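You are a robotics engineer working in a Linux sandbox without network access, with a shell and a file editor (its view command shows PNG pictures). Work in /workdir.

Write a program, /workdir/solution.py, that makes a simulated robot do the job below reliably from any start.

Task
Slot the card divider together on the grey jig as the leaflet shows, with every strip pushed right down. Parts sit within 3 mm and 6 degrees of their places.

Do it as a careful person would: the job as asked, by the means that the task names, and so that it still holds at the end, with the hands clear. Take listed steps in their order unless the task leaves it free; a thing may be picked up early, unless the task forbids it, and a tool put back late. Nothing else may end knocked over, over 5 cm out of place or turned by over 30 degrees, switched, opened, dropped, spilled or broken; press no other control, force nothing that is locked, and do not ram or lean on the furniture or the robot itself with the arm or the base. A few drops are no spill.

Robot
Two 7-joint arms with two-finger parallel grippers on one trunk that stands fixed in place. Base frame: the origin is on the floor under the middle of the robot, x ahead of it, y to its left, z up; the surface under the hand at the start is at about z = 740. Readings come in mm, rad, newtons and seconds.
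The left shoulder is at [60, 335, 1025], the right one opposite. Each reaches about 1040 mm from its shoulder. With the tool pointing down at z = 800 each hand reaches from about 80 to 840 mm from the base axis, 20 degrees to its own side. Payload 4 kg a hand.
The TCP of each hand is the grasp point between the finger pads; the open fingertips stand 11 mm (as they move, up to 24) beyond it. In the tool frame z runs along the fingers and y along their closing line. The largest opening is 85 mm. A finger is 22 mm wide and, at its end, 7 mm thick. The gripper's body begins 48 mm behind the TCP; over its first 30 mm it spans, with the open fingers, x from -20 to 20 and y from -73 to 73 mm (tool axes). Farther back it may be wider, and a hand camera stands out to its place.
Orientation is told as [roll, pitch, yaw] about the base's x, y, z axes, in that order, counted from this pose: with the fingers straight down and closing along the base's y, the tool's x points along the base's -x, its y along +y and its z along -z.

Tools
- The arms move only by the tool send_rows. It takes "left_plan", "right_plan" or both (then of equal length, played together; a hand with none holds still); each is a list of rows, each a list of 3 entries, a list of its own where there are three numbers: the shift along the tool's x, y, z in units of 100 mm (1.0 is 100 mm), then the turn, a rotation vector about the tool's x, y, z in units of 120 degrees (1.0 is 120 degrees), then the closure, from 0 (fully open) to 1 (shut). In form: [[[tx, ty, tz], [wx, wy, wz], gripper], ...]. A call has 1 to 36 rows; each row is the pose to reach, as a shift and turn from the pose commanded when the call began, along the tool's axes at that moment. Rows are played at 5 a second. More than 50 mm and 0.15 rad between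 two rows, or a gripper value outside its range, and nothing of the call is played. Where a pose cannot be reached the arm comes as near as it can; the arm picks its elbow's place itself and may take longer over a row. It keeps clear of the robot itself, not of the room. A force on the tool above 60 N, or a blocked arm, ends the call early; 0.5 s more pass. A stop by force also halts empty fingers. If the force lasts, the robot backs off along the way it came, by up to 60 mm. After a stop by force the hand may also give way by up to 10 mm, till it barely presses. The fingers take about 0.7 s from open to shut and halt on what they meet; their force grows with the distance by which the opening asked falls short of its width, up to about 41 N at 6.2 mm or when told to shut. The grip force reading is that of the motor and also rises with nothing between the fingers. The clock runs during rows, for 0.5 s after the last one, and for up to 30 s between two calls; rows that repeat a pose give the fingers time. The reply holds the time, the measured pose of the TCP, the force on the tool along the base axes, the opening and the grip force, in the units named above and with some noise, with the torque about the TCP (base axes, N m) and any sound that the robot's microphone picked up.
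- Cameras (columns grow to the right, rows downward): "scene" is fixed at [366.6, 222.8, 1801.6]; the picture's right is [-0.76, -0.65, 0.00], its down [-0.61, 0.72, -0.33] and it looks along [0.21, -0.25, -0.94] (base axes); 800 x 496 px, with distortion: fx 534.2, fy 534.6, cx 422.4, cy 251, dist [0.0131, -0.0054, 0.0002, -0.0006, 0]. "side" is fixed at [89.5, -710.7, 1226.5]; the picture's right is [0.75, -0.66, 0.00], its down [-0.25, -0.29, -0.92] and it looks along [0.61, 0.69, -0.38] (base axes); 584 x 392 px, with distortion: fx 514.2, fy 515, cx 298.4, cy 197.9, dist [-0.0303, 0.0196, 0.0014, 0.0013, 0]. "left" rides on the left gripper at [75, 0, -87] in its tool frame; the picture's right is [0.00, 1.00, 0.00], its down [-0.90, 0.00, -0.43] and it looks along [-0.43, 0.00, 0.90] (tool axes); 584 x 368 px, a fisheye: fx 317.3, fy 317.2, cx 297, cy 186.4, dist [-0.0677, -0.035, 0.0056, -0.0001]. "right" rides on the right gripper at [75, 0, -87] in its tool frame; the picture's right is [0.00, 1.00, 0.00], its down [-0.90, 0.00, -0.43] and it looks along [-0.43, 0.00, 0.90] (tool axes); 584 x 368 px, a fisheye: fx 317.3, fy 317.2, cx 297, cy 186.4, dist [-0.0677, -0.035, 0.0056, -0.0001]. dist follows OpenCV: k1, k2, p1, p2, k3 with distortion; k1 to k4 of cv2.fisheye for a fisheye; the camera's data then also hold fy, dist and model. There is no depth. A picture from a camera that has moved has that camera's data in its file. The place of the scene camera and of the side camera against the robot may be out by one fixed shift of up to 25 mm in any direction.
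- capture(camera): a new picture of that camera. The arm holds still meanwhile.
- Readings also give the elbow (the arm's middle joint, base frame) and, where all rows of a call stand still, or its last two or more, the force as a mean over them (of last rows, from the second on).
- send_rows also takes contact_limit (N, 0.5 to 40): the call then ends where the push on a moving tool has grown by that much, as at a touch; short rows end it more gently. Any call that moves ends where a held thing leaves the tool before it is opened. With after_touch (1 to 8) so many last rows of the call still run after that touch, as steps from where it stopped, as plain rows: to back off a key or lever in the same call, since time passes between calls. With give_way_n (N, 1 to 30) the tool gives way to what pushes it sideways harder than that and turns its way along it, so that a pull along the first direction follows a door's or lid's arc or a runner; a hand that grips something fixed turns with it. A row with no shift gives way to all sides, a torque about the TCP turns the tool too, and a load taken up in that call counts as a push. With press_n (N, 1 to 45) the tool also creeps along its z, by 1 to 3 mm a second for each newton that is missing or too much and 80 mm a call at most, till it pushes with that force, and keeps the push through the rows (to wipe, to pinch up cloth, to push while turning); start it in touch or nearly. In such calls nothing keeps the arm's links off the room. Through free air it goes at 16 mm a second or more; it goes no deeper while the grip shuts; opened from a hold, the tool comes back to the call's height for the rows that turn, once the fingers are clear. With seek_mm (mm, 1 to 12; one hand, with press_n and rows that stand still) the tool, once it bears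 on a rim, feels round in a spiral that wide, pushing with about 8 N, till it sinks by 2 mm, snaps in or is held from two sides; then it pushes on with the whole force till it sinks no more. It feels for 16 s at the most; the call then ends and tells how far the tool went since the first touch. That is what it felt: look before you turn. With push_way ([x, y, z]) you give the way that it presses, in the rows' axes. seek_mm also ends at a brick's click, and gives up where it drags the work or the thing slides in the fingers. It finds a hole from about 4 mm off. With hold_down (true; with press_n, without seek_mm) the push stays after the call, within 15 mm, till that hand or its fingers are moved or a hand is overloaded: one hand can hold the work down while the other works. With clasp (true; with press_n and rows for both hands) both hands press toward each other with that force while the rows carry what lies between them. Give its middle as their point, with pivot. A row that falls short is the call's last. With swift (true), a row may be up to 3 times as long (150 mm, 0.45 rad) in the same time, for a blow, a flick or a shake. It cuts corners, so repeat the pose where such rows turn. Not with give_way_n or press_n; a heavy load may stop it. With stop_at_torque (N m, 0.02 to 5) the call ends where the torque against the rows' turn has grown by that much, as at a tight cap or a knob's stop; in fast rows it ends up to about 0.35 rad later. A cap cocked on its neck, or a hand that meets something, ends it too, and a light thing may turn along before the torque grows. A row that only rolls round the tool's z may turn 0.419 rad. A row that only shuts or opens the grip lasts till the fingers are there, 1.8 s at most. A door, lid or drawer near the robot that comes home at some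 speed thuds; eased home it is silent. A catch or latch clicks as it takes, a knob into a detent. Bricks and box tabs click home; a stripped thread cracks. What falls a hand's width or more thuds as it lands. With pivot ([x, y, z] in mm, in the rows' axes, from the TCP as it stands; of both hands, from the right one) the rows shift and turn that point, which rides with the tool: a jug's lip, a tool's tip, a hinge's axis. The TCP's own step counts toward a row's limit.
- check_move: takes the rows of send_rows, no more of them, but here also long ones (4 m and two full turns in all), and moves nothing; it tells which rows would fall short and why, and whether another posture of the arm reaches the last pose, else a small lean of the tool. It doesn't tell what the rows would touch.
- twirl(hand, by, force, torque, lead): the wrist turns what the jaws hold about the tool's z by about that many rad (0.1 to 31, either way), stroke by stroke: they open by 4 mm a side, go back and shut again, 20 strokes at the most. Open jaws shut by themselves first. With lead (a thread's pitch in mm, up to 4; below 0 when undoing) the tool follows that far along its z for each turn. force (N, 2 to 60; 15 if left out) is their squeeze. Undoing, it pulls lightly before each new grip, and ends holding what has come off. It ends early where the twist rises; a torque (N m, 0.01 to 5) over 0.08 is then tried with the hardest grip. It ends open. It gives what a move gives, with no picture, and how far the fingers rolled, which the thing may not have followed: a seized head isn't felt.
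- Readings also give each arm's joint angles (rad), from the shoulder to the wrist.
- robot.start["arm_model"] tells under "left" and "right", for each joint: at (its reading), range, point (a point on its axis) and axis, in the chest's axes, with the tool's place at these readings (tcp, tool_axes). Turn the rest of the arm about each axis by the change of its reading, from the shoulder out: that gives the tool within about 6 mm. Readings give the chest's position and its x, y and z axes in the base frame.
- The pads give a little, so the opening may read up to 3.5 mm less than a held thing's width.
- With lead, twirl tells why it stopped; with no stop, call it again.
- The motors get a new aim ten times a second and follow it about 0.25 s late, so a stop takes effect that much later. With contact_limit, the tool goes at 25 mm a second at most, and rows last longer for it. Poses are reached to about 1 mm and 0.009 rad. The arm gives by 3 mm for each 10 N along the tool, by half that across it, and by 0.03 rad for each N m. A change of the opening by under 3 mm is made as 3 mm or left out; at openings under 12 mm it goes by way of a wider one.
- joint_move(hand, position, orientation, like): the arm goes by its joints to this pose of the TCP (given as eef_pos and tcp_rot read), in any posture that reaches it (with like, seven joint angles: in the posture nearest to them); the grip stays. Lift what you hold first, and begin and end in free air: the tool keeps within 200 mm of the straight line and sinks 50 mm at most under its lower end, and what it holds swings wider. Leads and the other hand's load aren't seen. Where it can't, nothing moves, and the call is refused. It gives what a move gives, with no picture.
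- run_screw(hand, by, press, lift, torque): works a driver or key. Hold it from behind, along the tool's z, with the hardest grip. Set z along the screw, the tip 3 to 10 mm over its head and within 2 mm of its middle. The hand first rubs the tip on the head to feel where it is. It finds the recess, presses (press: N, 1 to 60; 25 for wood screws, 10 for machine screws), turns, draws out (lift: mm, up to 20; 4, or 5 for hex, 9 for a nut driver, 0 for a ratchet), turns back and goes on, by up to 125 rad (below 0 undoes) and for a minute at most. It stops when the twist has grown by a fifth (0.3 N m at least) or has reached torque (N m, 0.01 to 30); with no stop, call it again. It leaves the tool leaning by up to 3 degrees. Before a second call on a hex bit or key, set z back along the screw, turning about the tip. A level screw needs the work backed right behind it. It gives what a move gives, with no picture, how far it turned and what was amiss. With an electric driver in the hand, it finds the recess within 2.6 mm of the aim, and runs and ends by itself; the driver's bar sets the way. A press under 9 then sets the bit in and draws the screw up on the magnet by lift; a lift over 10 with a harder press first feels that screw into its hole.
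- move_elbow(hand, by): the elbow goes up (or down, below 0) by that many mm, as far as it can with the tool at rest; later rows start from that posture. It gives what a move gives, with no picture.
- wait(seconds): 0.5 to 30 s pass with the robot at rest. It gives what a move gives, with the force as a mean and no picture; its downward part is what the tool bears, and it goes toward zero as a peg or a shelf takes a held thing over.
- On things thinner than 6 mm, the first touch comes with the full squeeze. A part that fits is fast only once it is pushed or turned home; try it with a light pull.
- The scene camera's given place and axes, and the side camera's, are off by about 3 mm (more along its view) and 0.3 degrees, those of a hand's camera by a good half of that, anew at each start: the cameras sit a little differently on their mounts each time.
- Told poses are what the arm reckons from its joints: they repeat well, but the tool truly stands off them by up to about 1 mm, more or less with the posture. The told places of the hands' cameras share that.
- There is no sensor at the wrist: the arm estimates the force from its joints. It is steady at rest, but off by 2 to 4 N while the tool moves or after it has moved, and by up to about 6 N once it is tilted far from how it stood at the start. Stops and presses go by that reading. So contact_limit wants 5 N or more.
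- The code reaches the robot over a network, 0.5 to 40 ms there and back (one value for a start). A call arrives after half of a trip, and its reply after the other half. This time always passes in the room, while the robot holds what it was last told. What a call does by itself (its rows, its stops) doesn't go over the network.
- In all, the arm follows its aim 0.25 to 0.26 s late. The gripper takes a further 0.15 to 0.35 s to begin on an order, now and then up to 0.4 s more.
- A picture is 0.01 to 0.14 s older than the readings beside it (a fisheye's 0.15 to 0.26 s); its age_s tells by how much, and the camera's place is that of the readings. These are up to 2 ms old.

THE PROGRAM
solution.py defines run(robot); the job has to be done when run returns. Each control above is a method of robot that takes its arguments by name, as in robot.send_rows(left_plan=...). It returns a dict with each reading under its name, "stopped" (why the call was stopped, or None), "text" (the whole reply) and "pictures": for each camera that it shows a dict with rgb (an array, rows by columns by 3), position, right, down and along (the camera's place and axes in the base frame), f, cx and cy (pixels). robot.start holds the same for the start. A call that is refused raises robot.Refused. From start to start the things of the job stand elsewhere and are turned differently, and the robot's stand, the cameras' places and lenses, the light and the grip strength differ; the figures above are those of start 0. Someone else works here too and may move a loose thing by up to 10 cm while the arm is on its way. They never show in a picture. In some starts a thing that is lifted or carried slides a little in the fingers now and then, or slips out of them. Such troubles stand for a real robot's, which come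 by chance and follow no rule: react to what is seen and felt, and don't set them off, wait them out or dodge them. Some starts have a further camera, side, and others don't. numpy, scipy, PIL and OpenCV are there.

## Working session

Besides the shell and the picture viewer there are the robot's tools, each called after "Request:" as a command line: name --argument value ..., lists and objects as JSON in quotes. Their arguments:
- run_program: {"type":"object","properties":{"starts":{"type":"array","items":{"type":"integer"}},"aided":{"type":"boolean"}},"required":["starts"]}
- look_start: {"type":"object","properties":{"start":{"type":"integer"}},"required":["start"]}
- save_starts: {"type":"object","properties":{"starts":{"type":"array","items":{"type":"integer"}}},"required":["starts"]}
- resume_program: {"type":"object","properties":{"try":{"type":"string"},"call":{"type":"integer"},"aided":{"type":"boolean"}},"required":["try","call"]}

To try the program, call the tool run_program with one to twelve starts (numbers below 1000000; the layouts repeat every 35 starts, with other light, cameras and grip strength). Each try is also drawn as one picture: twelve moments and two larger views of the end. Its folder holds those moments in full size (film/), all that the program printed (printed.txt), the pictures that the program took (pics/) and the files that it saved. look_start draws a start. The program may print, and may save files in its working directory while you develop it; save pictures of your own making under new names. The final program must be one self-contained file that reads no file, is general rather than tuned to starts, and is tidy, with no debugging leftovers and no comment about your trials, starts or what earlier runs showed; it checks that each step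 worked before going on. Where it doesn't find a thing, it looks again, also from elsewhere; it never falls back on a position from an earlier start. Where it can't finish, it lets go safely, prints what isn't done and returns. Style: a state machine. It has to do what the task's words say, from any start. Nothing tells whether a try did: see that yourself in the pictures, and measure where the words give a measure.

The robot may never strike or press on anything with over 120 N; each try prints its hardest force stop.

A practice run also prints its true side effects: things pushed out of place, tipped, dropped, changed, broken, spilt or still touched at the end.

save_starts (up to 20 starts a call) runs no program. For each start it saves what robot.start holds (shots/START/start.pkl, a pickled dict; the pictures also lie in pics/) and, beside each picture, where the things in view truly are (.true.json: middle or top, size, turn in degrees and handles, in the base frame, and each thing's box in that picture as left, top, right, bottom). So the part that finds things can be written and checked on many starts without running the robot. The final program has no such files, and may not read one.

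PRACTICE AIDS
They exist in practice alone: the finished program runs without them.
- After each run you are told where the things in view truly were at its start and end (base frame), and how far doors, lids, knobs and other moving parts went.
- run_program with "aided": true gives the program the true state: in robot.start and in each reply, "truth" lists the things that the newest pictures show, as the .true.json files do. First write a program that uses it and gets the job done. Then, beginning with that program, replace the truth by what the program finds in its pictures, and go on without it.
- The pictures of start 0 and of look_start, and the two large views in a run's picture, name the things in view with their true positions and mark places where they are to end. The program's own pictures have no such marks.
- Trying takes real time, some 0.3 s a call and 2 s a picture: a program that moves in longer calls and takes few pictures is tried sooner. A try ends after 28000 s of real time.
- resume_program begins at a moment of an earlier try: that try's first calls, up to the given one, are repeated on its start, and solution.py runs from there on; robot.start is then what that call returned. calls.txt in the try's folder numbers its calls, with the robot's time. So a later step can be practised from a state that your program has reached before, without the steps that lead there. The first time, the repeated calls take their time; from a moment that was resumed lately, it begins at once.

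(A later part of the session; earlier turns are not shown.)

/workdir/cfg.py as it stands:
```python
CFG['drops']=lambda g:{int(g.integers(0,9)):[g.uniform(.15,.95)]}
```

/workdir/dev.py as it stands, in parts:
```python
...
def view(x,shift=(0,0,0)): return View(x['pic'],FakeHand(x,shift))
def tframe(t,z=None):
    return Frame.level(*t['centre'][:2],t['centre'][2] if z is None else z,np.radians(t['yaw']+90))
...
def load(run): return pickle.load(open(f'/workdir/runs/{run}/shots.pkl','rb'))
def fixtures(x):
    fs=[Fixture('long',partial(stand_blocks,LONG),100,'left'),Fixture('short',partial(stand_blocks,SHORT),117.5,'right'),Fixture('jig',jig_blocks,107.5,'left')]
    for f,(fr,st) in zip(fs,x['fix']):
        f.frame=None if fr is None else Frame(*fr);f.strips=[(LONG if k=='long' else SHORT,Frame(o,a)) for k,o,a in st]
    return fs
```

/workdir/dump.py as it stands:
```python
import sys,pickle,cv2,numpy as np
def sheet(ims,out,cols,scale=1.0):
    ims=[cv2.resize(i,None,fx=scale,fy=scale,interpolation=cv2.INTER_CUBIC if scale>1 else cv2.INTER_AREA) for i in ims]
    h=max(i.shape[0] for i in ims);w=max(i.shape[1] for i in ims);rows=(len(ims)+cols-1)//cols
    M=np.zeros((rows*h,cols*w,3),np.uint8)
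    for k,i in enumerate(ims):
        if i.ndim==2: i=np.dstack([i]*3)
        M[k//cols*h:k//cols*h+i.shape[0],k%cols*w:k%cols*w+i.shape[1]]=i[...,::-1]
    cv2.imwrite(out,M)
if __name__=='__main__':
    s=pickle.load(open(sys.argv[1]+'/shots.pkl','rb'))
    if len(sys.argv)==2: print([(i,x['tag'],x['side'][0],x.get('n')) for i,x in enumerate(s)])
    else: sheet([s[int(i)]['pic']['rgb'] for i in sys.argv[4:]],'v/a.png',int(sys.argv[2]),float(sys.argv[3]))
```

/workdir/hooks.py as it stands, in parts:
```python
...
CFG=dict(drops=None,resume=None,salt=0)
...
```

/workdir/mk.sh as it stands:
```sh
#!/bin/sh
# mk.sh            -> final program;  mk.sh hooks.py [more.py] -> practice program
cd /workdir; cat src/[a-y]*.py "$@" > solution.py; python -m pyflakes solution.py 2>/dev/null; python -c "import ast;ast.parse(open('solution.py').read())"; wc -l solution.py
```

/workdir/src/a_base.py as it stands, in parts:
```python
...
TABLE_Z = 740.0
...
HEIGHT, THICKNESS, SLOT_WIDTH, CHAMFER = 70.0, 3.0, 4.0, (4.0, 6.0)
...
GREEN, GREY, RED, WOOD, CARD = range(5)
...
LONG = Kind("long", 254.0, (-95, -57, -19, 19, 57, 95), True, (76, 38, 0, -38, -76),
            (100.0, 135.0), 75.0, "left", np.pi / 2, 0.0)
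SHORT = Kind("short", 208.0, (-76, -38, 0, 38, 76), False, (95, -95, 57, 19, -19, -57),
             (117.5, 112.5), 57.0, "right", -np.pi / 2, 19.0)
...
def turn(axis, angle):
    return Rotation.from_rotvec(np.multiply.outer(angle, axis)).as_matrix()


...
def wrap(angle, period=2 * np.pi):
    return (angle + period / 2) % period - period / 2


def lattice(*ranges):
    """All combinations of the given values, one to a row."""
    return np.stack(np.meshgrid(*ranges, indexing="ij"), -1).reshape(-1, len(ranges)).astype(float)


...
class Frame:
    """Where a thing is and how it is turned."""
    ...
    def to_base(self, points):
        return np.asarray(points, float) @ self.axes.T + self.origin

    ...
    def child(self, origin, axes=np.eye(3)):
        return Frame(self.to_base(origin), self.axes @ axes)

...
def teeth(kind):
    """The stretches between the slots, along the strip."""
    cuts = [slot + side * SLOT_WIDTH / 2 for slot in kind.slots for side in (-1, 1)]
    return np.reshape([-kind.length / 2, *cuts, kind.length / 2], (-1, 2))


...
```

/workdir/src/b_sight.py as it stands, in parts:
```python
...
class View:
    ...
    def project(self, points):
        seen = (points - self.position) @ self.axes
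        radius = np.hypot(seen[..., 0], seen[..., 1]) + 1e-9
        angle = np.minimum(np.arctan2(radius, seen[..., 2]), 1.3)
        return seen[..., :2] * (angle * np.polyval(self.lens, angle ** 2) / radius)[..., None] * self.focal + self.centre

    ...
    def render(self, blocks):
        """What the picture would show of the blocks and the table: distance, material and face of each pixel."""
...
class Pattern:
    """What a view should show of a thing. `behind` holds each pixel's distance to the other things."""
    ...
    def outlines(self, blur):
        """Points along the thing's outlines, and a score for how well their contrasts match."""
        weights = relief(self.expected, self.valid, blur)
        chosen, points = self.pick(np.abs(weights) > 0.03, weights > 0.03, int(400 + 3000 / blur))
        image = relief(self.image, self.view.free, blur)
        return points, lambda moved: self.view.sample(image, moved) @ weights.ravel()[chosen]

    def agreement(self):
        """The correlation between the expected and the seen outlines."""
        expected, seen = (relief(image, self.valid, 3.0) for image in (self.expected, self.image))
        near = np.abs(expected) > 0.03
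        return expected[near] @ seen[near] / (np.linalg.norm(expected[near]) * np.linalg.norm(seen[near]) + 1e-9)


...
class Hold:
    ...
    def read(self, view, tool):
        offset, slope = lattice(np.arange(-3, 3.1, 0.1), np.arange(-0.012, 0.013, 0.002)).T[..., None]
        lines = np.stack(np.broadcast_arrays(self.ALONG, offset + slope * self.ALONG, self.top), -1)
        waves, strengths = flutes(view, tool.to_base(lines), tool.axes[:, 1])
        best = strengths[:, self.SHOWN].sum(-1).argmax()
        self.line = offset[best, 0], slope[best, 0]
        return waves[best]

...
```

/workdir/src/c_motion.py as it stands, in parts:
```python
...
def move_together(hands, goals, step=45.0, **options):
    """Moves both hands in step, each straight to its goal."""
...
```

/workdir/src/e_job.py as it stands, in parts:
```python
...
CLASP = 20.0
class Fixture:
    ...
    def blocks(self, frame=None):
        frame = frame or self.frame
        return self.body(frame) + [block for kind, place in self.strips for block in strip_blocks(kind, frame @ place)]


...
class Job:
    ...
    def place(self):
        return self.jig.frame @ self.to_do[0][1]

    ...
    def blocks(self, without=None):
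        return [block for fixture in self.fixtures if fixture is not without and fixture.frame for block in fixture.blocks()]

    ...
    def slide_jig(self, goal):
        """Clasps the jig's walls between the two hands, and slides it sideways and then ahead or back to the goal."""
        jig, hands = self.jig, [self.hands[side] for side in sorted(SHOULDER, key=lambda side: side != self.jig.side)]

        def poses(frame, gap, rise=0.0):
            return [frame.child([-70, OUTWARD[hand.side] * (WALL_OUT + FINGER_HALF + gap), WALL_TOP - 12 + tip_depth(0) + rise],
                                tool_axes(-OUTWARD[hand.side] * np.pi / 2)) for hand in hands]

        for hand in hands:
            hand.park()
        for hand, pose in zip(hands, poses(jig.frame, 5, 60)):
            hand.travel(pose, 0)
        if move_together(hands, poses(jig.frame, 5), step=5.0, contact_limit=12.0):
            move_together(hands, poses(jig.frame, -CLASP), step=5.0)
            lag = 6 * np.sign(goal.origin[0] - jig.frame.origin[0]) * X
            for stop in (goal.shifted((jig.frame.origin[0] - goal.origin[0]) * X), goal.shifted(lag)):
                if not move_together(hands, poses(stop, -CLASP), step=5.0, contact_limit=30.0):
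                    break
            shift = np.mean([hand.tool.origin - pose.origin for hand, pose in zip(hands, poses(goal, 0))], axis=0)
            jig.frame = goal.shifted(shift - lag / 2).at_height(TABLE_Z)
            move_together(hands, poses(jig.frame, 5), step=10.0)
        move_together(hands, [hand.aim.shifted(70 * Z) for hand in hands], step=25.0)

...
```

```bash
cd /workdir
for d in runs/017_*; do echo == $d; grep -c . $d/log.txt; grep -E "FORCED|left the|DRAW|blocked|limit at|reach" $d/log.txt | cut -c1-150; tail -5 $d/log.txt | grep locate | cut -c1-120; done; python - <<'E'
from dev import *
ims=[]
for k in range(201,209):
    s=load(f'017_start{k}');ims+=[s[-5]['pic']['rgb']]
sheet(ims,'v/a.png',3,0.8)
E
```

```text
== runs/017_start201
104
DRAW_JIG_NEAR n=0 t=63 cpu=12
DRAW_JIG_NEAR n=0 t=97 cpu=13
DRAW_JIG_NEAR n=0 t=141 cpu=17
DRAW_JIG_NEAR n=0 t=175 cpu=18
DRAW_JIG_NEAR n=0 t=208 cpu=19
DRAW_JIG_NEAR n=0 t=240 cpu=20
    stop r  the held thing left the tool; the commanded  at [ 543.1 -355.7  889.7] goal [ 544.71 -142.23  928.  ] F [ 0.5 -0.6  1.4] w 0.0
  FORCED DROP 5 0.53 [ 543.1 -355.7  889.7]
    stop r right hand out of reach, approached as far as at [ 441.  -376.3  960.8] goal [ 440.21 -289.66  960.5 ] F [-1.2 -1.8  2. ] w 84.7
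    locate #38 (655.5 -375.6 739.8 | 0.12) 0.56 true [654.0, -375.0, 755.0] yaw 0.0 tilt 0 z [740.0, 770.0]
    locate #39 (523.8 -83.7 738.8 | -0.81) 0.58 true [523.0, -84.0, 763.0] yaw -1.0 tilt 0 z [740.0, 786.0]
== runs/017_start202
121
DRAW_JIG_NEAR n=0 t=67 cpu=11
DRAW_JIG_NEAR n=0 t=112 cpu=14
DRAW_JIG_NEAR n=0 t=146 cpu=15
DRAW_JIG_NEAR n=0 t=180 cpu=16
  FORCED DROP 8 0.39 [ 552.4 -181.2  928.5]
    stop r right hand out of reach, approached as far as at [ 458.1 -240.4  961. ] goal [ 449.51 -247.24  960.5 ] F [1.  1.4 0.1] w 84.9
    locate #48 (648.9 -272.8 739.0 | -0.10) 0.65 true [649.0, -274.0, 755.0] yaw 0.0 tilt 0 z [740.0, 770.0]
    locate #49 (534.7 17.6 739.0 | -0.00) 0.50 true [534.0, 16.0, 763.0] yaw 0.0 tilt 0 z [740.0, 786.0]
== runs/017_start203
60
DRAW_JIG_NEAR n=0 t=69 cpu=12
DRAW_JIG_NEAR n=0 t=100 cpu=13
DRAW_JIG_NEAR n=0 t=133 cpu=14
DRAW_JIG_NEAR n=0 t=167 cpu=15
DRAW_JIG_NEAR n=0 t=200 cpu=16
DRAW_JIG_NEAR n=0 t=234 cpu=17
DRAW_JIG_NEAR n=0 t=267 cpu=18
DRAW_JIG_NEAR n=0 t=300 cpu=20
  FORCED DROP 0 0.60 [557.9  15.2 882.6]
    locate #18 (633.9 360.4 740.0 | -1.43) 0.75 true [633.0, 362.0, 755.0] yaw -2.0 tilt 0 z [740.0, 770.0]
    locate #19 (494.0 15.2 739.8 | 0.64) 0.54 true [495.0, 16.0, 763.0] yaw 0.0 tilt 0 z [740.0, 786.0]
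== runs/017_start204
53
DRAW_JIG_NEAR n=0 t=64 cpu=12
DRAW_JIG_NEAR n=0 t=98 cpu=12
DRAW_JIG_NEAR n=0 t=131 cpu=13
DRAW_JIG_NEAR n=0 t=164 cpu=14
DRAW_JIG_NEAR n=0 t=196 cpu=15
  FORCED DROP 1 0.40 [567.6 144.5 882.4]
    locate #19 (671.3 284.3 742.0 | 10.03) 0.69 true [673.0, 283.0, 755.0] yaw 10.0 tilt 0 z [740.0, 770.0]
    locate #20 (530.1 -32.0 741.2 | -0.16) 0.62 true [531.0, -34.0, 763.0] yaw 0.0 tilt 0 z [740.0, 786.0]
== runs/017_start205
124
DRAW_JIG_NEAR n=0 t=66 cpu=11
DRAW_JIG_NEAR n=0 t=100 cpu=12
DRAW_JIG_NEAR n=0 t=133 cpu=13
DRAW_JIG_NEAR n=0 t=165 cpu=14
DRAW_JIG_NEAR n=0 t=198 cpu=15
DRAW_JIG_NEAR n=0 t=232 cpu=16
DRAW_JIG_NEAR n=0 t=265 cpu=17
DRAW_JIG_NEAR n=0 t=298 cpu=18
  FORCED DROP 6 0.62 [527.  -90.4 926.8]
    stop r right hand out of reach, approached as far as at [ 426.8 -154.2  959.8] goal [ 424.11 -156.44  960.5 ] F [0.8 0.4 2.7] w 85.2
    locate #44 (640.9 -226.2 738.8 | -0.41) 0.65 true [641.0, -224.0, 755.0] yaw 0.0 tilt 0 z [740.0, 770.0]
    locate #45 (508.7 63.3 738.5 | 0.69) 0.35 true [509.0, 65.0, 763.0] yaw 0.0 tilt 0 z [740.0, 786.0]
== runs/017_start206
65
DRAW_JIG_NEAR n=0 t=65 cpu=11
DRAW_JIG_NEAR n=0 t=98 cpu=12
DRAW_JIG_NEAR n=0 t=146 cpu=16
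DRAW_JIG_NEAR n=0 t=181 cpu=18
DRAW_JIG_NEAR n=0 t=214 cpu=19
    locate #26 (666.5 234.4 741.2 | 2.46) 0.70 true [666.0, 234.0, 755.0] yaw 3.0 tilt 0 z [740.0, 770.0]
    locate #27 (502.2 -91.8 741.5 | 1.05) 0.34 true [614.0, -89.0, 763.0] yaw 1.0 tilt 0 z [740.0, 786.0]
== runs/017_start207
61
DRAW_JIG_NEAR n=0 t=64 cpu=11
DRAW_JIG_NEAR n=0 t=109 cpu=15
DRAW_JIG_NEAR n=0 t=142 cpu=16
DRAW_JIG_NEAR n=0 t=174 cpu=17
DRAW_JIG_NEAR n=0 t=207 cpu=18
DRAW_JIG_NEAR n=0 t=241 cpu=19
  FORCED DROP 1 0.37 [528.6 132.2 884.1]
    stop l left hand out of reach, approached as far as  at [428.  181.5 962.6] goal [425.71 198.24 960.5 ] F [-2.1 -3.3 -1.5] w 85.3
    locate #22 (631.8 218.3 740.0 | 2.70) 0.71 true [632.0, 219.0, 755.0] yaw 2.0 tilt 0 z [740.0, 770.0]
    locate #23 (489.3 -80.8 740.0 | -0.58) 0.62 true [490.0, -81.0, 763.0] yaw -1.0 tilt 0 z [740.0, 786.0]
== runs/017_start208
74
DRAW_JIG_NEAR n=0 t=67 cpu=11
DRAW_JIG_NEAR n=0 t=99 cpu=12
DRAW_JIG_NEAR n=0 t=133 cpu=13
DRAW_JIG_NEAR n=0 t=165 cpu=14
DRAW_JIG_NEAR n=0 t=198 cpu=15
  FORCED DROP 3 0.43 [454.1 264.  882.1]
    stop l left hand out of reach, approached as far as  at [351.7 218.8 961.6] goal [351.21 330.04 960.5 ] F [-0.1 -2.1  3.2] w 85.2
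    locate #27 (633.6 352.1 740.0 | -6.40) 0.71 true [633.0, 352.0, 755.0] yaw -6.0 tilt 0 z [740.0, 770.0]
    locate #28 (491.2 15.7 740.0 | -0.05) 0.53 true [491.0, 16.0, 763.0] yaw 0.0 tilt 0 z [740.0, 786.0]
```

View /workdir/v/a.png

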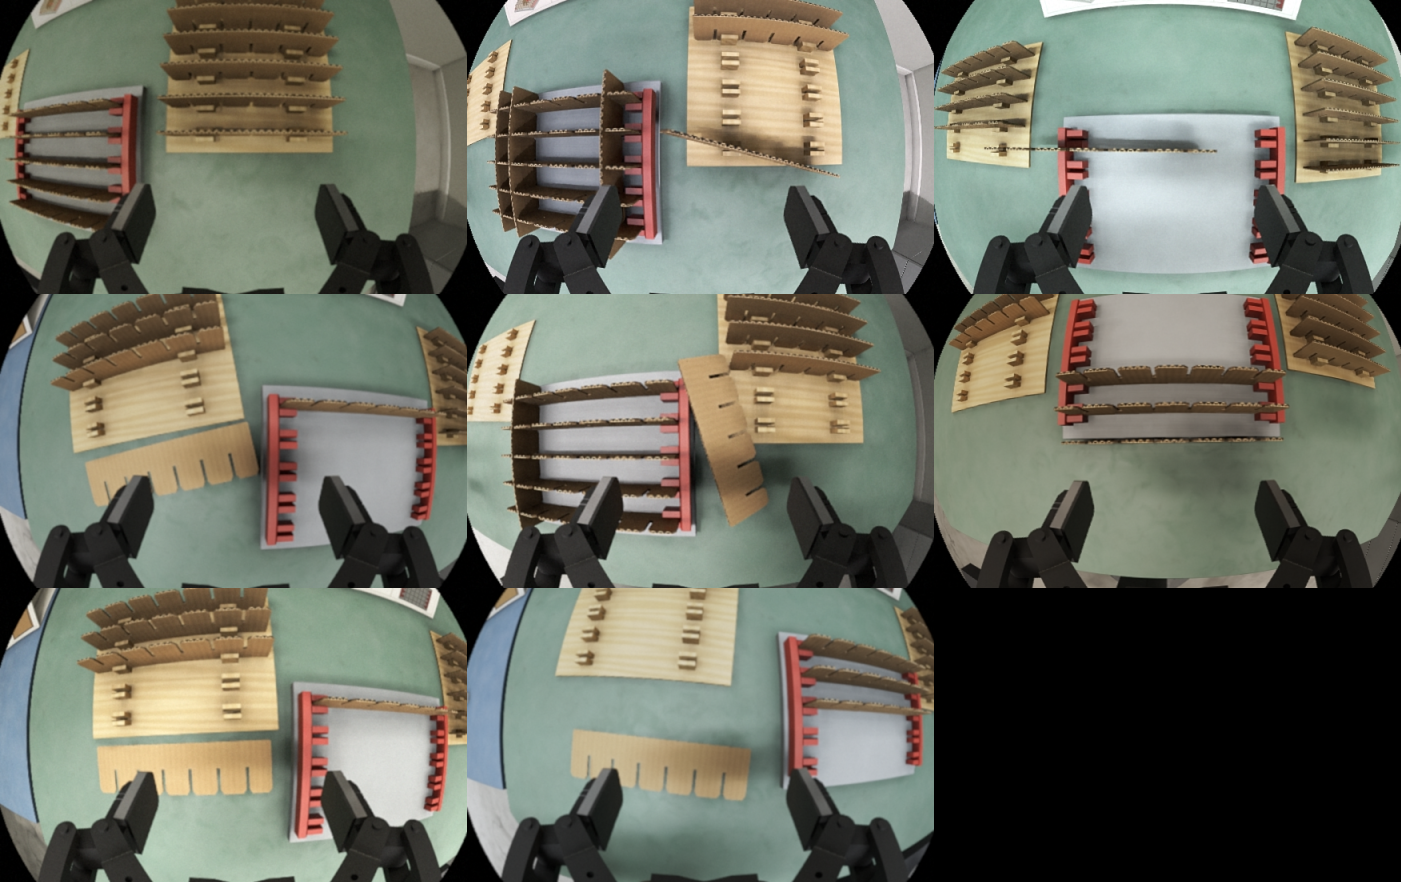

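```bash
cd /workdir; sed -n 10,32p runs/017_start203/log.txt | cut -c1-160; awk '$2>66 && $2<100' runs/017_start203/calls.txt | tr '\n' ';'; echo; sed -n 44,65p runs/017_start206/log.txt | cut -c1-170
```

```text
    locate #6 (627.5 15.4 738.5 | 0.12) 0.49 true [628.0, 16.0, 763.0] yaw 0.0 tilt 0 z [740.0, 786.0]
    locate #7 (627.4 15.4 739.8 | 0.13) 0.56 true [628.0, 16.0, 763.0] yaw 0.0 tilt 0 z [740.0, 786.0]
DRAW_JIG_NEAR n=0 t=69 cpu=12
    stop l  the force on the tool changed by as much as  at [548.8 165.6 797.5] goal [405.65 144.71 798.24] F [ 0.6  0.8 -0.1] w 0.0
    stop r  the force on the tool changed by as much as  at [ 549.8 -134.7  797.8] goal [ 406.24 -114.28  798.24] F [ 1.   0.  -1.3] w 0.0
NEXT_STRIP n=0 t=89 cpu=12
    locate #8 (619.9 14.5 739.8 | 0.44) 0.57 true [620.0, 16.0, 763.0] yaw 0.0 tilt 0 z [740.0, 786.0]
DRAW_JIG_NEAR n=0 t=100 cpu=13
    stop l  the force on the tool changed by as much as  at [528.4 165.3 796.4] goal [405.65 144.71 798.24] F [-0.4 -0.3 -0.3] w 0.0
    stop r  the force on the tool changed by as much as  at [ 528.7 -135.   796.4] goal [ 406.24 -114.28  798.24] F [ 0.4  1.4 -1.9] w 0.0
NEXT_STRIP n=0 t=122 cpu=13
    locate #9 (603.6 14.4 739.2 | 0.34) 0.55 true [603.0, 15.0, 763.0] yaw 0.0 tilt 0 z [740.0, 786.0]
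DRAW_JIG_NEAR n=0 t=133 cpu=14
    stop l  the force on the tool changed by as much as  at [482.8 165.4 795.9] goal [405.65 144.71 798.24] F [1.  0.2 0. ] w 0.0
    stop r  the force on the tool changed by as much as  at [ 484.4 -135.3  795.9] goal [ 406.24 -114.28  798.24] F [-0.7  1.3 -0.6] w 0.0
NEXT_STRIP n=0 t=156 cpu=14
    locate #10 (566.2 14.2 739.8 | 0.29) 0.58 true [566.0, 15.0, 763.0] yaw 0.0 tilt 0 z [740.0, 786.0]
DRAW_JIG_NEAR n=0 t=167 cpu=15
    stop l  the force on the tool changed by as much as  at [472.1 165.4 796.1] goal [405.65 144.71 798.24] F [-0.3  0.5  0.5] w 0.0
    stop r  the force on the tool changed by as much as  at [ 474.6 -135.   795.7] goal [ 406.24 -114.28  798.24] F [ 0.2 -0.5 -0.9] w 0.0
NEXT_STRIP n=0 t=189 cpu=15
    locate #11 (548.4 14.7 739.8 | 0.23) 0.57 true [548.0, 16.0, 763.0] yaw 0.0 tilt 0 z [740.0, 786.0]
DRAW_JIG_NEAR n=0 t=200 cpu=16
22 68.8 s send_rows;23 68.8 s capture;24 73.2 s send_rows;25 76.8 s send_rows;26 80.3 s send_rows;27 83.3 s send_rows;28 84.8 s send_rows;29 85.6 s send_rows;30 87.1 s send_rows;31 87.9 s send_rows;32 89.0 s send_rows;33 90.0 s send_rows;34 93.3 s send_rows;35 94.3 s send_rows;
    locate #18 (501.2 -92.7 740.8 | 1.02) 0.32 true [614.0, -89.0, 763.0] yaw 1.0 tilt 0 z [740.0, 786.0]
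    locate #19 (669.6 232.6 740.0 | 2.31) 0.70 true [669.0, 234.0, 755.0] yaw 2.0 tilt 0 z [740.0, 770.0]
    slide 0.0 0.71 (631.6 231.1 781.0 | 2.31) true [631.0, 232.0, 781.0] yaw 2.0 tilt 0 z [746.0, 816.0]
PICK n=1 t=286 cpu=26
CARRY n=1 t=293 cpu=26
    hold #21 m 1.00 sink 0.4 tilt -0.1 line -0.3 0.000 (538.6 -92.3 848.3 | 1.10) true [539.0, -91.0, 848.0] yaw 1.0 tilt 0 z [813.0, 884.0]
INSERT n=1 t=297 cpu=26
    stop l  the force on the tool changed by as much as  at [539.  -91.9 830.7] goal [539.4  -91.5  822.58] F [0.4 1.  1.2] w 2.7
PRESS n=1 t=304 cpu=27
NEXT_STRIP n=2 t=311 cpu=27
    locate #22 (502.5 -92.5 741.0 | 1.08) 0.32 true [614.0, -89.0, 763.0] yaw 1.0 tilt 0 z [740.0, 786.0]
    locate #23 (668.4 234.4 740.0 | 2.31) 0.69 true [668.0, 234.0, 755.0] yaw 2.0 tilt 0 z [740.0, 770.0]
    slide 0.0 0.72 (668.4 234.4 781.0 | 2.31) true [668.0, 234.0, 781.0] yaw 2.0 tilt 0 z [746.0, 816.0]
PICK n=2 t=318 cpu=29
CARRY n=2 t=325 cpu=29
    hold #25 m 1.00 sink -0.4 tilt -0.0 line -0.2 0.000 (501.1 -92.3 849.3 | 1.39) true [501.0, -93.0, 849.0] yaw 1.0 tilt 0 z [814.0, 884.0]
INSERT n=2 t=329 cpu=30
PRESS n=2 t=336 cpu=30
SEARCH n=2 t=343 cpu=30
    locate #26 (666.5 234.4 741.2 | 2.46) 0.70 true [666.0, 234.0, 755.0] yaw 3.0 tilt 0 z [740.0, 770.0]
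    locate #27 (502.2 -91.8 741.5 | 1.05) 0.34 true [614.0, -89.0, 763.0] yaw 1.0 tilt 0 z [740.0, 786.0]
END todo 9 t 362.8 shift [array([ 0.73, -1.12, -0.21]), array([-1.58, -0.1 ,  0.91])] [('(666.5 234.4 740.0 | 2.46)', '(719.0 234.2 740.0 | 2.31)'), ('(728.0 -374.8 740.0
```

```bash
cd /workdir; cat > t12.py <<'E'
from dev import *
def bare(p):
    v=p.view;ok=p.valid>0;table=np.median(v.tint[ok&~p.covered]);inner=ndimage.binary_erosion(p.covered,iterations=3)&ok
    return (cv2.GaussianBlur(v.tint,(0,0),2)[inner]<table+0.17).mean(),table
for run in ['012_start103']+[f'017_start{k}' for k in range(201,209)]:
    s=load(run);out=[]
    for i,x in enumerate(s):
        if x['tag'] not in('next_strip','put_back') or i%3: continue
        fs=fixtures(x);v=view(x);k=int(np.argmin([np.linalg.norm((f.frame.origin-v.position)[:2]) for f in fs]));f=fs[k]
        ts=[t for t in x['truth'] if ('jig' if k==2 else f.name+' strip stand') in t['name']]
        if not ts: continue
        T=tframe(ts[0],740);behind=v.render([b for g in fs if g is not f for b in g.blocks()])[0]
        r=[bare(Pattern(v,f.blocks(T.child([d,0,0])),behind))[0] for d in (0,-38,38)]
        out.append('%s%d:%.2f/%.2f/%.2f'%(f.name[0],x['n'],*r))
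    print(run,' '.join(out))
E
python t12.py
```

```text
012_start103 j0:0.00/0.09/0.10 l2:0.00/0.16/0.12 j3:0.00/0.09/0.12 s5:0.00/0.18/0.06 j6:0.00/0.14/0.17 s8:0.00/0.11/0.10 j9:0.00/0.13/0.16 s11:0.00/0.09/0.12 j11:0.13/0.24/0.21 j11:0.13/0.24/0.21
017_start201 j0:0.00/0.12/0.10 j0:0.00/0.09/0.10 j0:0.00/0.09/0.10 l2:0.00/0.16/0.11 j3:0.00/0.09/0.12 s5:0.00/0.19/0.06
017_start202 j0:0.00/0.13/0.14 j0:0.00/0.10/0.10 l1:0.00/0.19/0.10 j2:0.00/0.10/0.12 l4:0.00/0.10/0.16 j5:0.00/0.14/0.18 s7:0.00/0.14/0.10 j8:0.00/0.13/0.16
017_start203 j0:0.00/0.10/0.10 j0:0.00/0.10/0.10 j0:0.00/0.10/0.10
017_start204 j0:0.00/0.10/0.10 j0:0.00/0.09/0.10
017_start205 j0:0.00/0.12/0.10 j0:0.00/0.11/0.10 j0:0.00/0.10/0.10 l2:0.00/0.17/0.11 j3:0.00/0.10/0.11 j4:0.00/0.10/0.11 s6:0.00/0.16/0.09
017_start206 j0:0.00/0.27/0.11 j0:0.00/0.12/0.10 l0:0.00/0.21/0.07 j1:0.05/0.22/0.18
017_start207 j0:0.00/0.13/0.15 j0:0.00/0.10/0.10 j0:0.00/0.10/0.10
017_start208 j0:0.00/0.10/0.10 j0:0.00/0.10/0.10 l2:0.00/0.17/0.11 j3:0.00/0.09/0.11
```

```bash
cd /workdir; cat > t13.py <<'E'
from dev import *
s=load('012_start103');ims=[]
for i in (52,60):
    x=s[i];fs=fixtures(x);v=view(x);f=fs[2];T=tframe([t for t in x['truth'] if 'jig' in t['name']][0],740)
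    p=Pattern(v,f.blocks(T),v.render(fs[0].blocks()+fs[1].blocks())[0]);ok=p.valid>0;table=np.median(v.tint[ok&~p.covered]);print(table)
    m=(cv2.GaussianBlur(v.tint,(0,0),2)<table+0.17)&p.covered&ok;im=x['pic']['rgb'].copy();ims.append(im.copy());im[m]=[255,0,255];ims.append(im)
sheet(ims,'v/a.png',2,0.9)
E
python t13.py
```

```text
0.05082391723990448
0.4411646842956543
```

View /workdir/v/a.png

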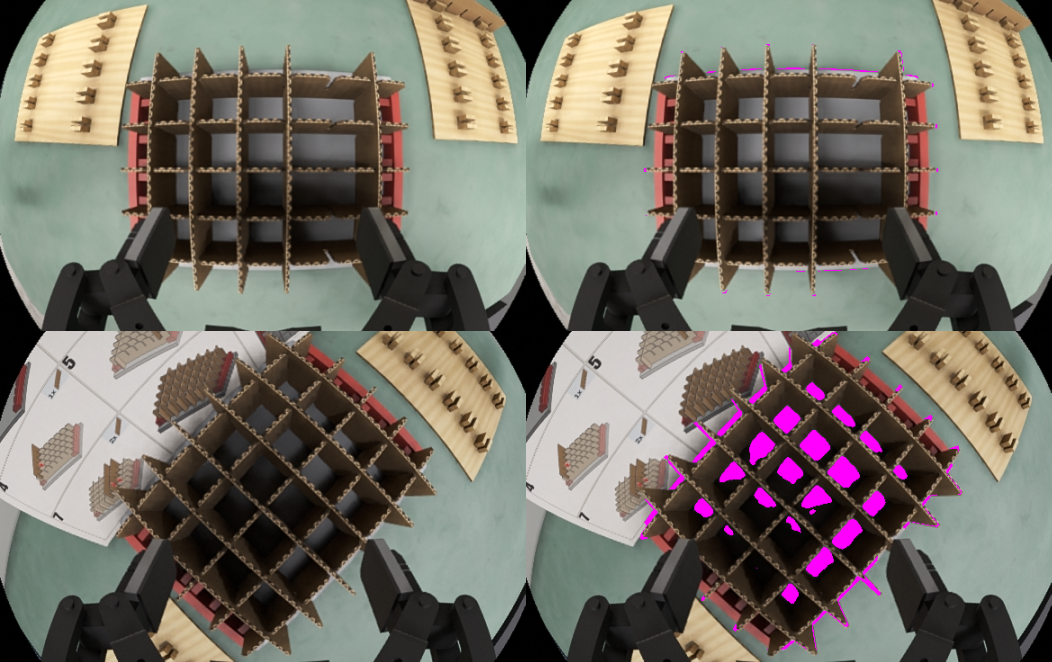

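```bash
cd /workdir; python - <<'E'
p='src/b_sight.py';s=open(p).read()
s=s.replace('''        """The correlation between the expected and the seen outlines."""
''','''        """The correlation between the expected and the seen outlines; 0 if bare table shows in the thing's place."""
        tint, valid = cv2.GaussianBlur(self.view.tint, (0, 0), 2), self.valid > 0
        inside, around = tint[valid & ndimage.binary_erosion(self.covered, iterations=3)], tint[valid & ~self.covered]
        if around.size and (inside < np.percentile(around, 20) + 0.17).sum() > 0.04 * inside.size + 300:
            return 0.0
''')
open(p,'w').write(s)
p='src/e_job.py';s=open(p).read()
s=s.replace('''                if not move_together(hands, poses(stop, -CLASP), step=5.0, contact_limit=30.0):
''','''                if not move_together(hands, poses(stop, -CLASP), step=10.0):
''')
open(p,'w').write(s)
E
cat > src/d_stray.py <<'E'


# ---------------------------------------------------------------- finding a strip that has fallen

class Evidence:
    """What a view shows beyond the known things, projected onto the table, which is taken as the complex plane.

    area: above 0 where a stray face explains the picture better than the known things do.
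    edges: the unexplained edges, with twice their direction as the phase.
    cover: the height of the known thing that each line of sight meets.
    """

    SIZE = 720

    def __init__(self, view, blocks, middle):
        self.corner = middle[:2] - self.SIZE / 2
        self.camera = (view.position - [*self.corner, TABLE_Z]).astype(np.float32)
        floor = lattice(*[np.arange(self.SIZE)] * 2, [0]) + [*self.corner, TABLE_Z]
        pixels = view.project(floor).reshape(self.SIZE, self.SIZE, 2).astype(np.float32)

        def flat(image):
            return cv2.remap(image.astype(np.float32), pixels, None, cv2.INTER_LINEAR)

        distance, material, face = view.render(blocks)
        steps = sum(ndimage.morphological_gradient(image, 2) > 0 for image in (material, face))
        expected = flat((steps > 0) | (ndimage.morphological_gradient(distance, 2) > 8))
        free, tan = cv2.erode(flat(view.free), np.ones((5, 5))), flat(view.tan)
        colour = cv2.GaussianBlur(np.log(flat(view.rgb) + 12), (0, 0), 0.8)
        slopes = ((1j * (np.gradient(colour, axis=0) + 1j * np.gradient(colour, axis=1))) ** 2).mean(-1)
        edges = slopes / (np.abs(slopes) + 0.035 ** 2)
        rough = cv2.GaussianBlur(np.abs(edges) ** 2, (0, 0), 1.5)
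        strange = cv2.erode(flat(~np.isin(material, (WOOD, CARD))), np.ones((5, 5)))
        missing = cv2.GaussianBlur(expected, (0, 0), 1.0) * np.clip(1 - 3 * rough, 0, 1)
        self.area = free * (tan * np.maximum(strange, 1.5 * missing) - 1.5 * (1 - cv2.dilate(tan, np.ones((3, 3)))) - 0.6 * rough * (1 - strange))
        self.edges = free * edges * cv2.dilate(tan, np.ones((5, 5))) * (1 - 0.85 * cv2.dilate(expected, np.ones((3, 3))))
        self.cover = cv2.erode(flat(view.position[2] + distance * view.rays[..., 2] - TABLE_Z), np.ones((3, 3))).ravel()
E
cat > t14.py <<'E'
from dev import *
import time
def case(run,sl=slice(-5,None)):
    s=load(run);x=s[-1];kind=LONG if x['side']=='left' else SHORT;B=[b for f in fixtures(x) for b in f.blocks()]
    return kind,[view(y) for y in s[sl]],B,view(s[-5]).position,s
if __name__=='__main__':
  ims=[]
  for run,k in (('017_start202',1),('017_start205',3),('017_start201',1)):
    kind,V,B,mid,s=case(run);t0=time.time();e=Evidence(V[k],B,mid);print(time.time()-t0)
    c=np.s_[160:560,160:560]
    fl=lattice(*[np.arange(720)]*2,[0])+[*e.corner,740];im=cv2.remap(V[k].rgb-6,V[k].project(fl).reshape(720,720,2).astype(np.float32),None,1)
    a=np.dstack([np.clip(-e.area,0,1),np.clip(e.area,0,1),0*e.area])*255
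    hsv=np.dstack([np.angle(e.edges)%(2*np.pi)*90/np.pi,255+0*e.area,np.abs(e.edges)*255]).astype(np.uint8)
    ims+=[np.clip(i[c],0,255).astype(np.uint8)[::-1,::-1] for i in (im,a,cv2.cvtColor(hsv,cv2.COLOR_HSV2RGB))]
  sheet(ims,'v/a.png',3,1)
E
python t14.py
```

```text
0.5012683868408203
0.25016212463378906
0.24187731742858887
```

View /workdir/v/a.png

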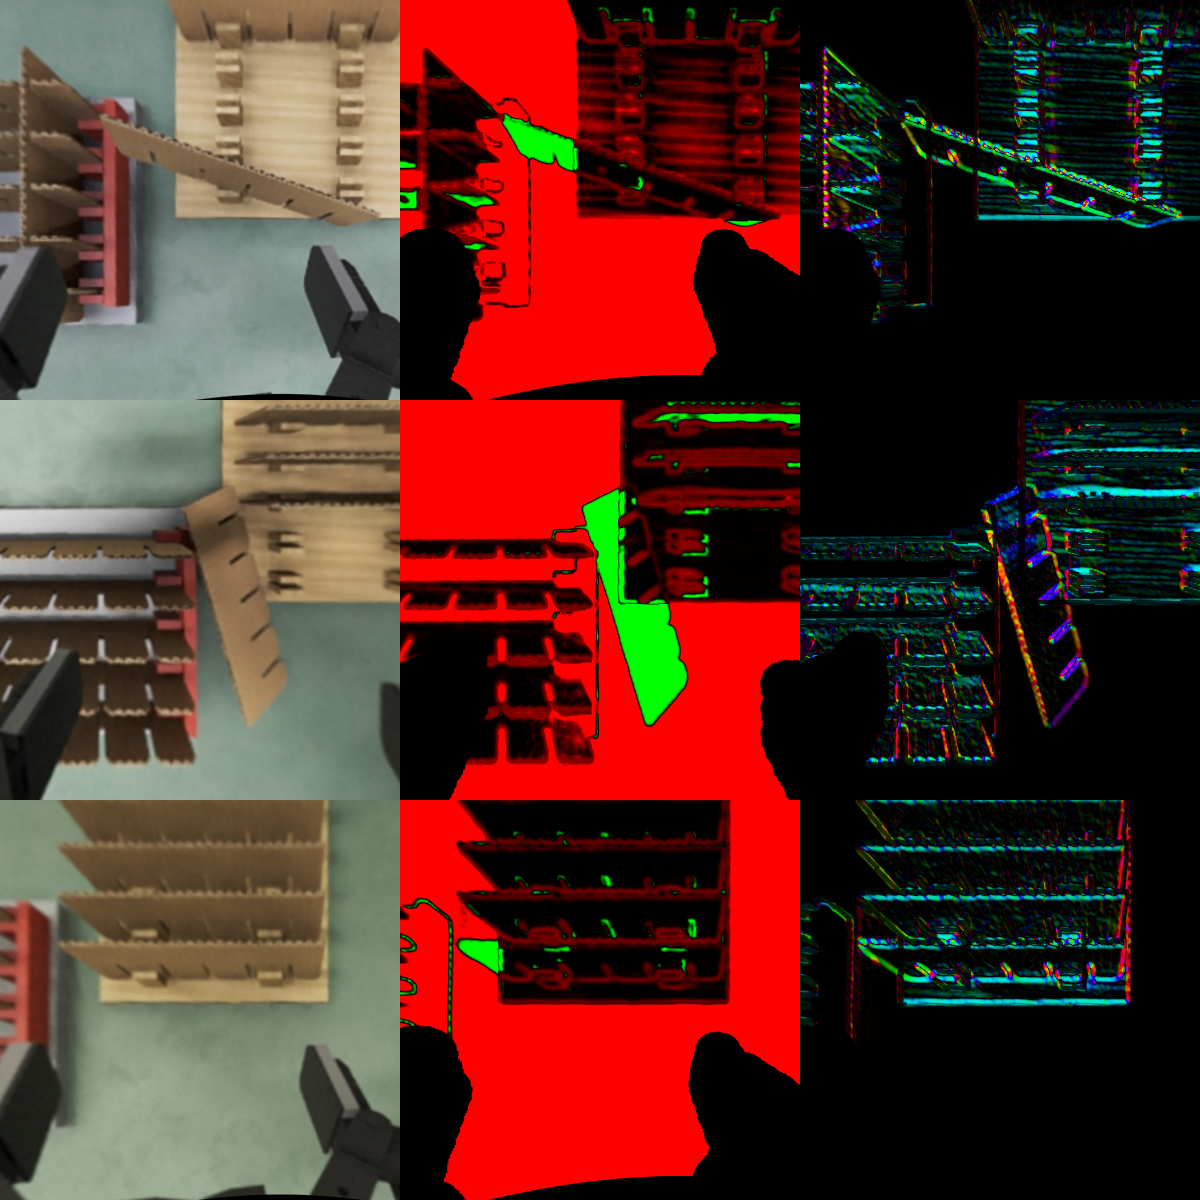

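```bash
cd /workdir; python - <<'E'
p='src/d_stray.py';s=open(p).read()
s=s.replace("(1 - 0.85 * cv2.dilate(expected, np.ones((3, 3))))","(1 - 0.85 * cv2.dilate(expected, np.ones((5, 5))))")
s+='''
    def blur(self, width):
        """Sets how wide, in mm, the evidence is spread out for scoring."""
        area = cv2.GaussianBlur(self.area, (0, 0), width)
        edges = ndimage.gaussian_filter(self.edges.astype(np.complex64), width) * np.sqrt(width)
        self.spread = area.astype(np.float32).ravel(), edges.astype(np.complex64).ravel()

    def look_up(self, points):
        """For points given from the map's corner: their cells, whether they are in sight, and the rays to them."""
        rays = points - self.camera
        rays /= -rays[..., 2:]
        row, column = (np.clip(self.camera[k] + 0.5 + rays[..., k] * self.camera[2], 0, self.SIZE - 1).astype(np.int32) for k in (0, 1))
        cells = row * self.SIZE + column
        return cells, points[..., 2] > self.cover[cells] - 3, rays

    def score(self, faces, normals, outlines, directions):
        cells, seen, rays = self.look_up(faces)
        area = (self.spread[0][cells] * seen).mean(-1) * np.abs((rays[:, len(rays[0]) // 2] * normals).sum(-1))
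        cells, seen, rays = self.look_up(outlines)
        along = directions[..., :2] + rays[..., :2] * directions[..., 2:]
        along = along[..., 0] + 1j * along[..., 1]
        return area + 1.5 * ((self.spread[1][cells] * (along ** 2).conj()).real / (np.abs(along) + 0.1) * seen).mean(-1)


def strip_samples(kind):
    """Points on a strip's face, and points on its outline with the outline's direction there."""
    slotted, middles, half = 1 if kind.slots_up else -1, teeth(kind).mean(1), kind.length / 2
    faces = lattice([0], np.add.outer(middles, (-8, 8)).ravel(), (-26, -9, 9, 26))
    lengthwise = lattice([0], np.add.outer(middles, (-8, 8)).ravel(), (-HEIGHT / 2, HEIGHT / 2))
    across = np.r_[lattice([0], (-half, half), (-27, -9, 9, 27)), lattice([0], kind.slots, (8 * slotted, 23 * slotted))]
    return faces, np.r_[lengthwise, across], np.repeat([Y, Z], (len(lengthwise), len(across)), axis=0)


def find_stray(kind, views, blocks, middle):
    """The pose of a strip that the views show about the middle, besides the known blocks, and its score.

    Many random poses climb side by side while the evidence is sharpened, and the worse ones drop out.
    """
    evidence = [Evidence(view, blocks, middle) for view in views]
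    samples = [part.astype(np.float32) for part in strip_samples(kind)]
    corner, random = np.array([*evidence[0].corner, TABLE_Z]), np.random.default_rng(0)

    def scores(origins, axes):
        faces, outlines, directions = (part @ axes.transpose(0, 2, 1).astype(np.float32) for part in samples)
        shift = (origins - corner)[:, None].astype(np.float32)
        faces, outlines = faces + shift, outlines + shift
        sunk = np.maximum(-outlines[..., 2], 0).mean(-1)
        return np.mean([each.score(faces, axes[..., 0], outlines, directions) for each in evidence], axis=0) - 0.02 * sunk

    count = 60000
    origins = np.c_[middle[:2] + random.uniform(-140, 140, (count, 2)), np.zeros(count)]
    angles = np.c_[random.uniform(-np.pi, np.pi, count), random.normal(0, 0.15, count),
                   np.pi / 2 * random.integers(-1, 2, count) + random.normal(0, 0.35, count)]
    axes = Rotation.from_euler("ZXY", angles).as_matrix()
    origins[:, 2] = TABLE_Z + np.abs(axes[:, 2]) @ [1.5, kind.length / 2, HEIGHT / 2] + np.minimum(random.exponential(25, count), 92)
    for width, keep, brood, rounds in [(9, 500, 10, 5), (6, 250, 14, 6), (4, 100, 24, 8), (2.5, 30, 40, 10), (1.5, 8, 80, 10)]:
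        for each in evidence:
            each.blur(width)
        if len(origins) < count:
            origins = np.tile(origins, (2, 1))
            axes = np.r_[axes, axes @ turn(Y, np.pi)]
        best = np.concatenate([scores(origins[k:k + 4000], axes[k:k + 4000]) for k in range(0, len(origins), 4000)])
        kept = np.argsort(-best)[:keep]
        origins, axes, best = origins[kept], axes[kept], best[kept]
        for _ in range(rounds):
            size = width * random.uniform(0.1, 1.6, (keep * brood, 1))
            moved = np.repeat(origins, brood, 0) + size * random.normal(size=(keep * brood, 3))
            turned = np.repeat(axes, brood, 0) @ Rotation.from_rotvec(size * random.normal(size=(keep * brood, 3)) / [90, 35, 90]).as_matrix()
            tried = scores(moved, turned)
            top = tried.reshape(keep, brood).argmax(1) + brood * np.arange(keep)
            better = tried[top] > best
            origins[better], axes[better], best[better] = moved[top[better]], turned[top[better]], tried[top[better]]
    return Frame(origins[best.argmax()], axes[best.argmax()]), best.max()
'''
open(p,'w').write(s)
E
cat > t15.py <<'E'
from dev import *
from t14 import case
import time
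def draw(v,rgb,kind,S,col=(255,0,255)):
    im=np.ascontiguousarray(rgb).copy();h=kind.length/2;sl=35 if kind.slots_up else -35
    L=[[(0,-h,-35),(0,h,-35),(0,h,35),(0,-h,35),(0,-h,-35)]]+[[(0,y,0),(0,y,sl)] for y in kind.slots]
    for l in L:
        pts=np.concatenate([np.linspace(a,b,12) for a,b in zip(l,l[1:])]);cv2.polylines(im,[(v.project(S.to_base(pts))*16).astype(np.int32)],False,col,1,cv2.LINE_AA,4)
    return im
def desc(S): 
    a=S.axes;return '%s yaw %.1f pitch %.1f up %.1f'%(S.origin,wrap(np.degrees(S.yaw),180),np.degrees(np.arcsin(a[2,1])),np.degrees(np.arccos(a[2,2])))
def truth_of(s,S):
    ts=[t for x in s for t in x['truth'] or [] if 'divider strip' in t['name']]
    if not ts: return ''
    t=min(ts,key=lambda t:np.linalg.norm(t['centre']-S.origin));return '| err %s yaw %.0f tilt %s z %s'%(S.origin-t['centre'],wrap(t['yaw']+90,180),t['tilt'],t['foot_top_z'])
if __name__=='__main__':
    ims=[]
    for run in sys.argv[1:]:
        kind,V,B,mid,s=case(run);t0=time.time();S,sc=find_stray(kind,V,B,mid)
        print(run,'%.1fs %.2f'%(time.time()-t0,sc),desc(S),truth_of(s[-5:],S))
        ims.append(draw(V[1],s[-4]['pic']['rgb'],kind,S)[30:330,80:500])
    sheet(ims,'v/a.png',4,0.85)
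E
python t15.py 017_start20{1,2,3,4,5,7,8}
```

```text
017_start201 5.2s 0.52 [ 548.81 -374.64  780.18] yaw 0.1 pitch -0.4 up 162.5 | err [-10.19   0.36  -0.82] yaw 0 tilt 0 z [746.0, 816.0]
017_start202 5.2s 0.62 [ 545.29 -240.16  799.51] yaw -13.7 pitch 16.4 up 16.4 | err [-1.71  0.84 -2.49] yaw -14 tilt 16 z [739.0, 865.0]
017_start203 5.5s 0.86 [556.96 102.96 811.77] yaw -0.4 pitch 8.5 up 8.5 | err [-1.04  0.96 -2.23] yaw 0 tilt 9 z [760.0, 869.0]
017_start204 5.5s 1.41 [530.43 246.69 742.53] yaw 13.1 pitch -0.3 up 90.6 | err [-0.57  1.69  1.53] yaw 13 tilt 90 z [740.0, 743.0]
017_start205 5.3s 1.29 [ 531.2  -120.54  766.95] yaw -72.8 pitch 4.4 up 61.0 | err [ 0.2  -0.54 -0.05] yaw -73 tilt 59 z [740.0, 795.0]
017_start207 5.6s 1.51 [484.56 215.65 742.61] yaw 2.2 pitch -0.3 up 90.6 | err [-0.44 -0.35  1.61] yaw 2 tilt 90 z [740.0, 743.0]
017_start208 5.8s 0.93 [416.   331.52 741.82] yaw -6.4 pitch -0.2 up 90.3 | err [ 1.   -0.48  0.82] yaw -6 tilt 90 z [740.0, 743.0]
```

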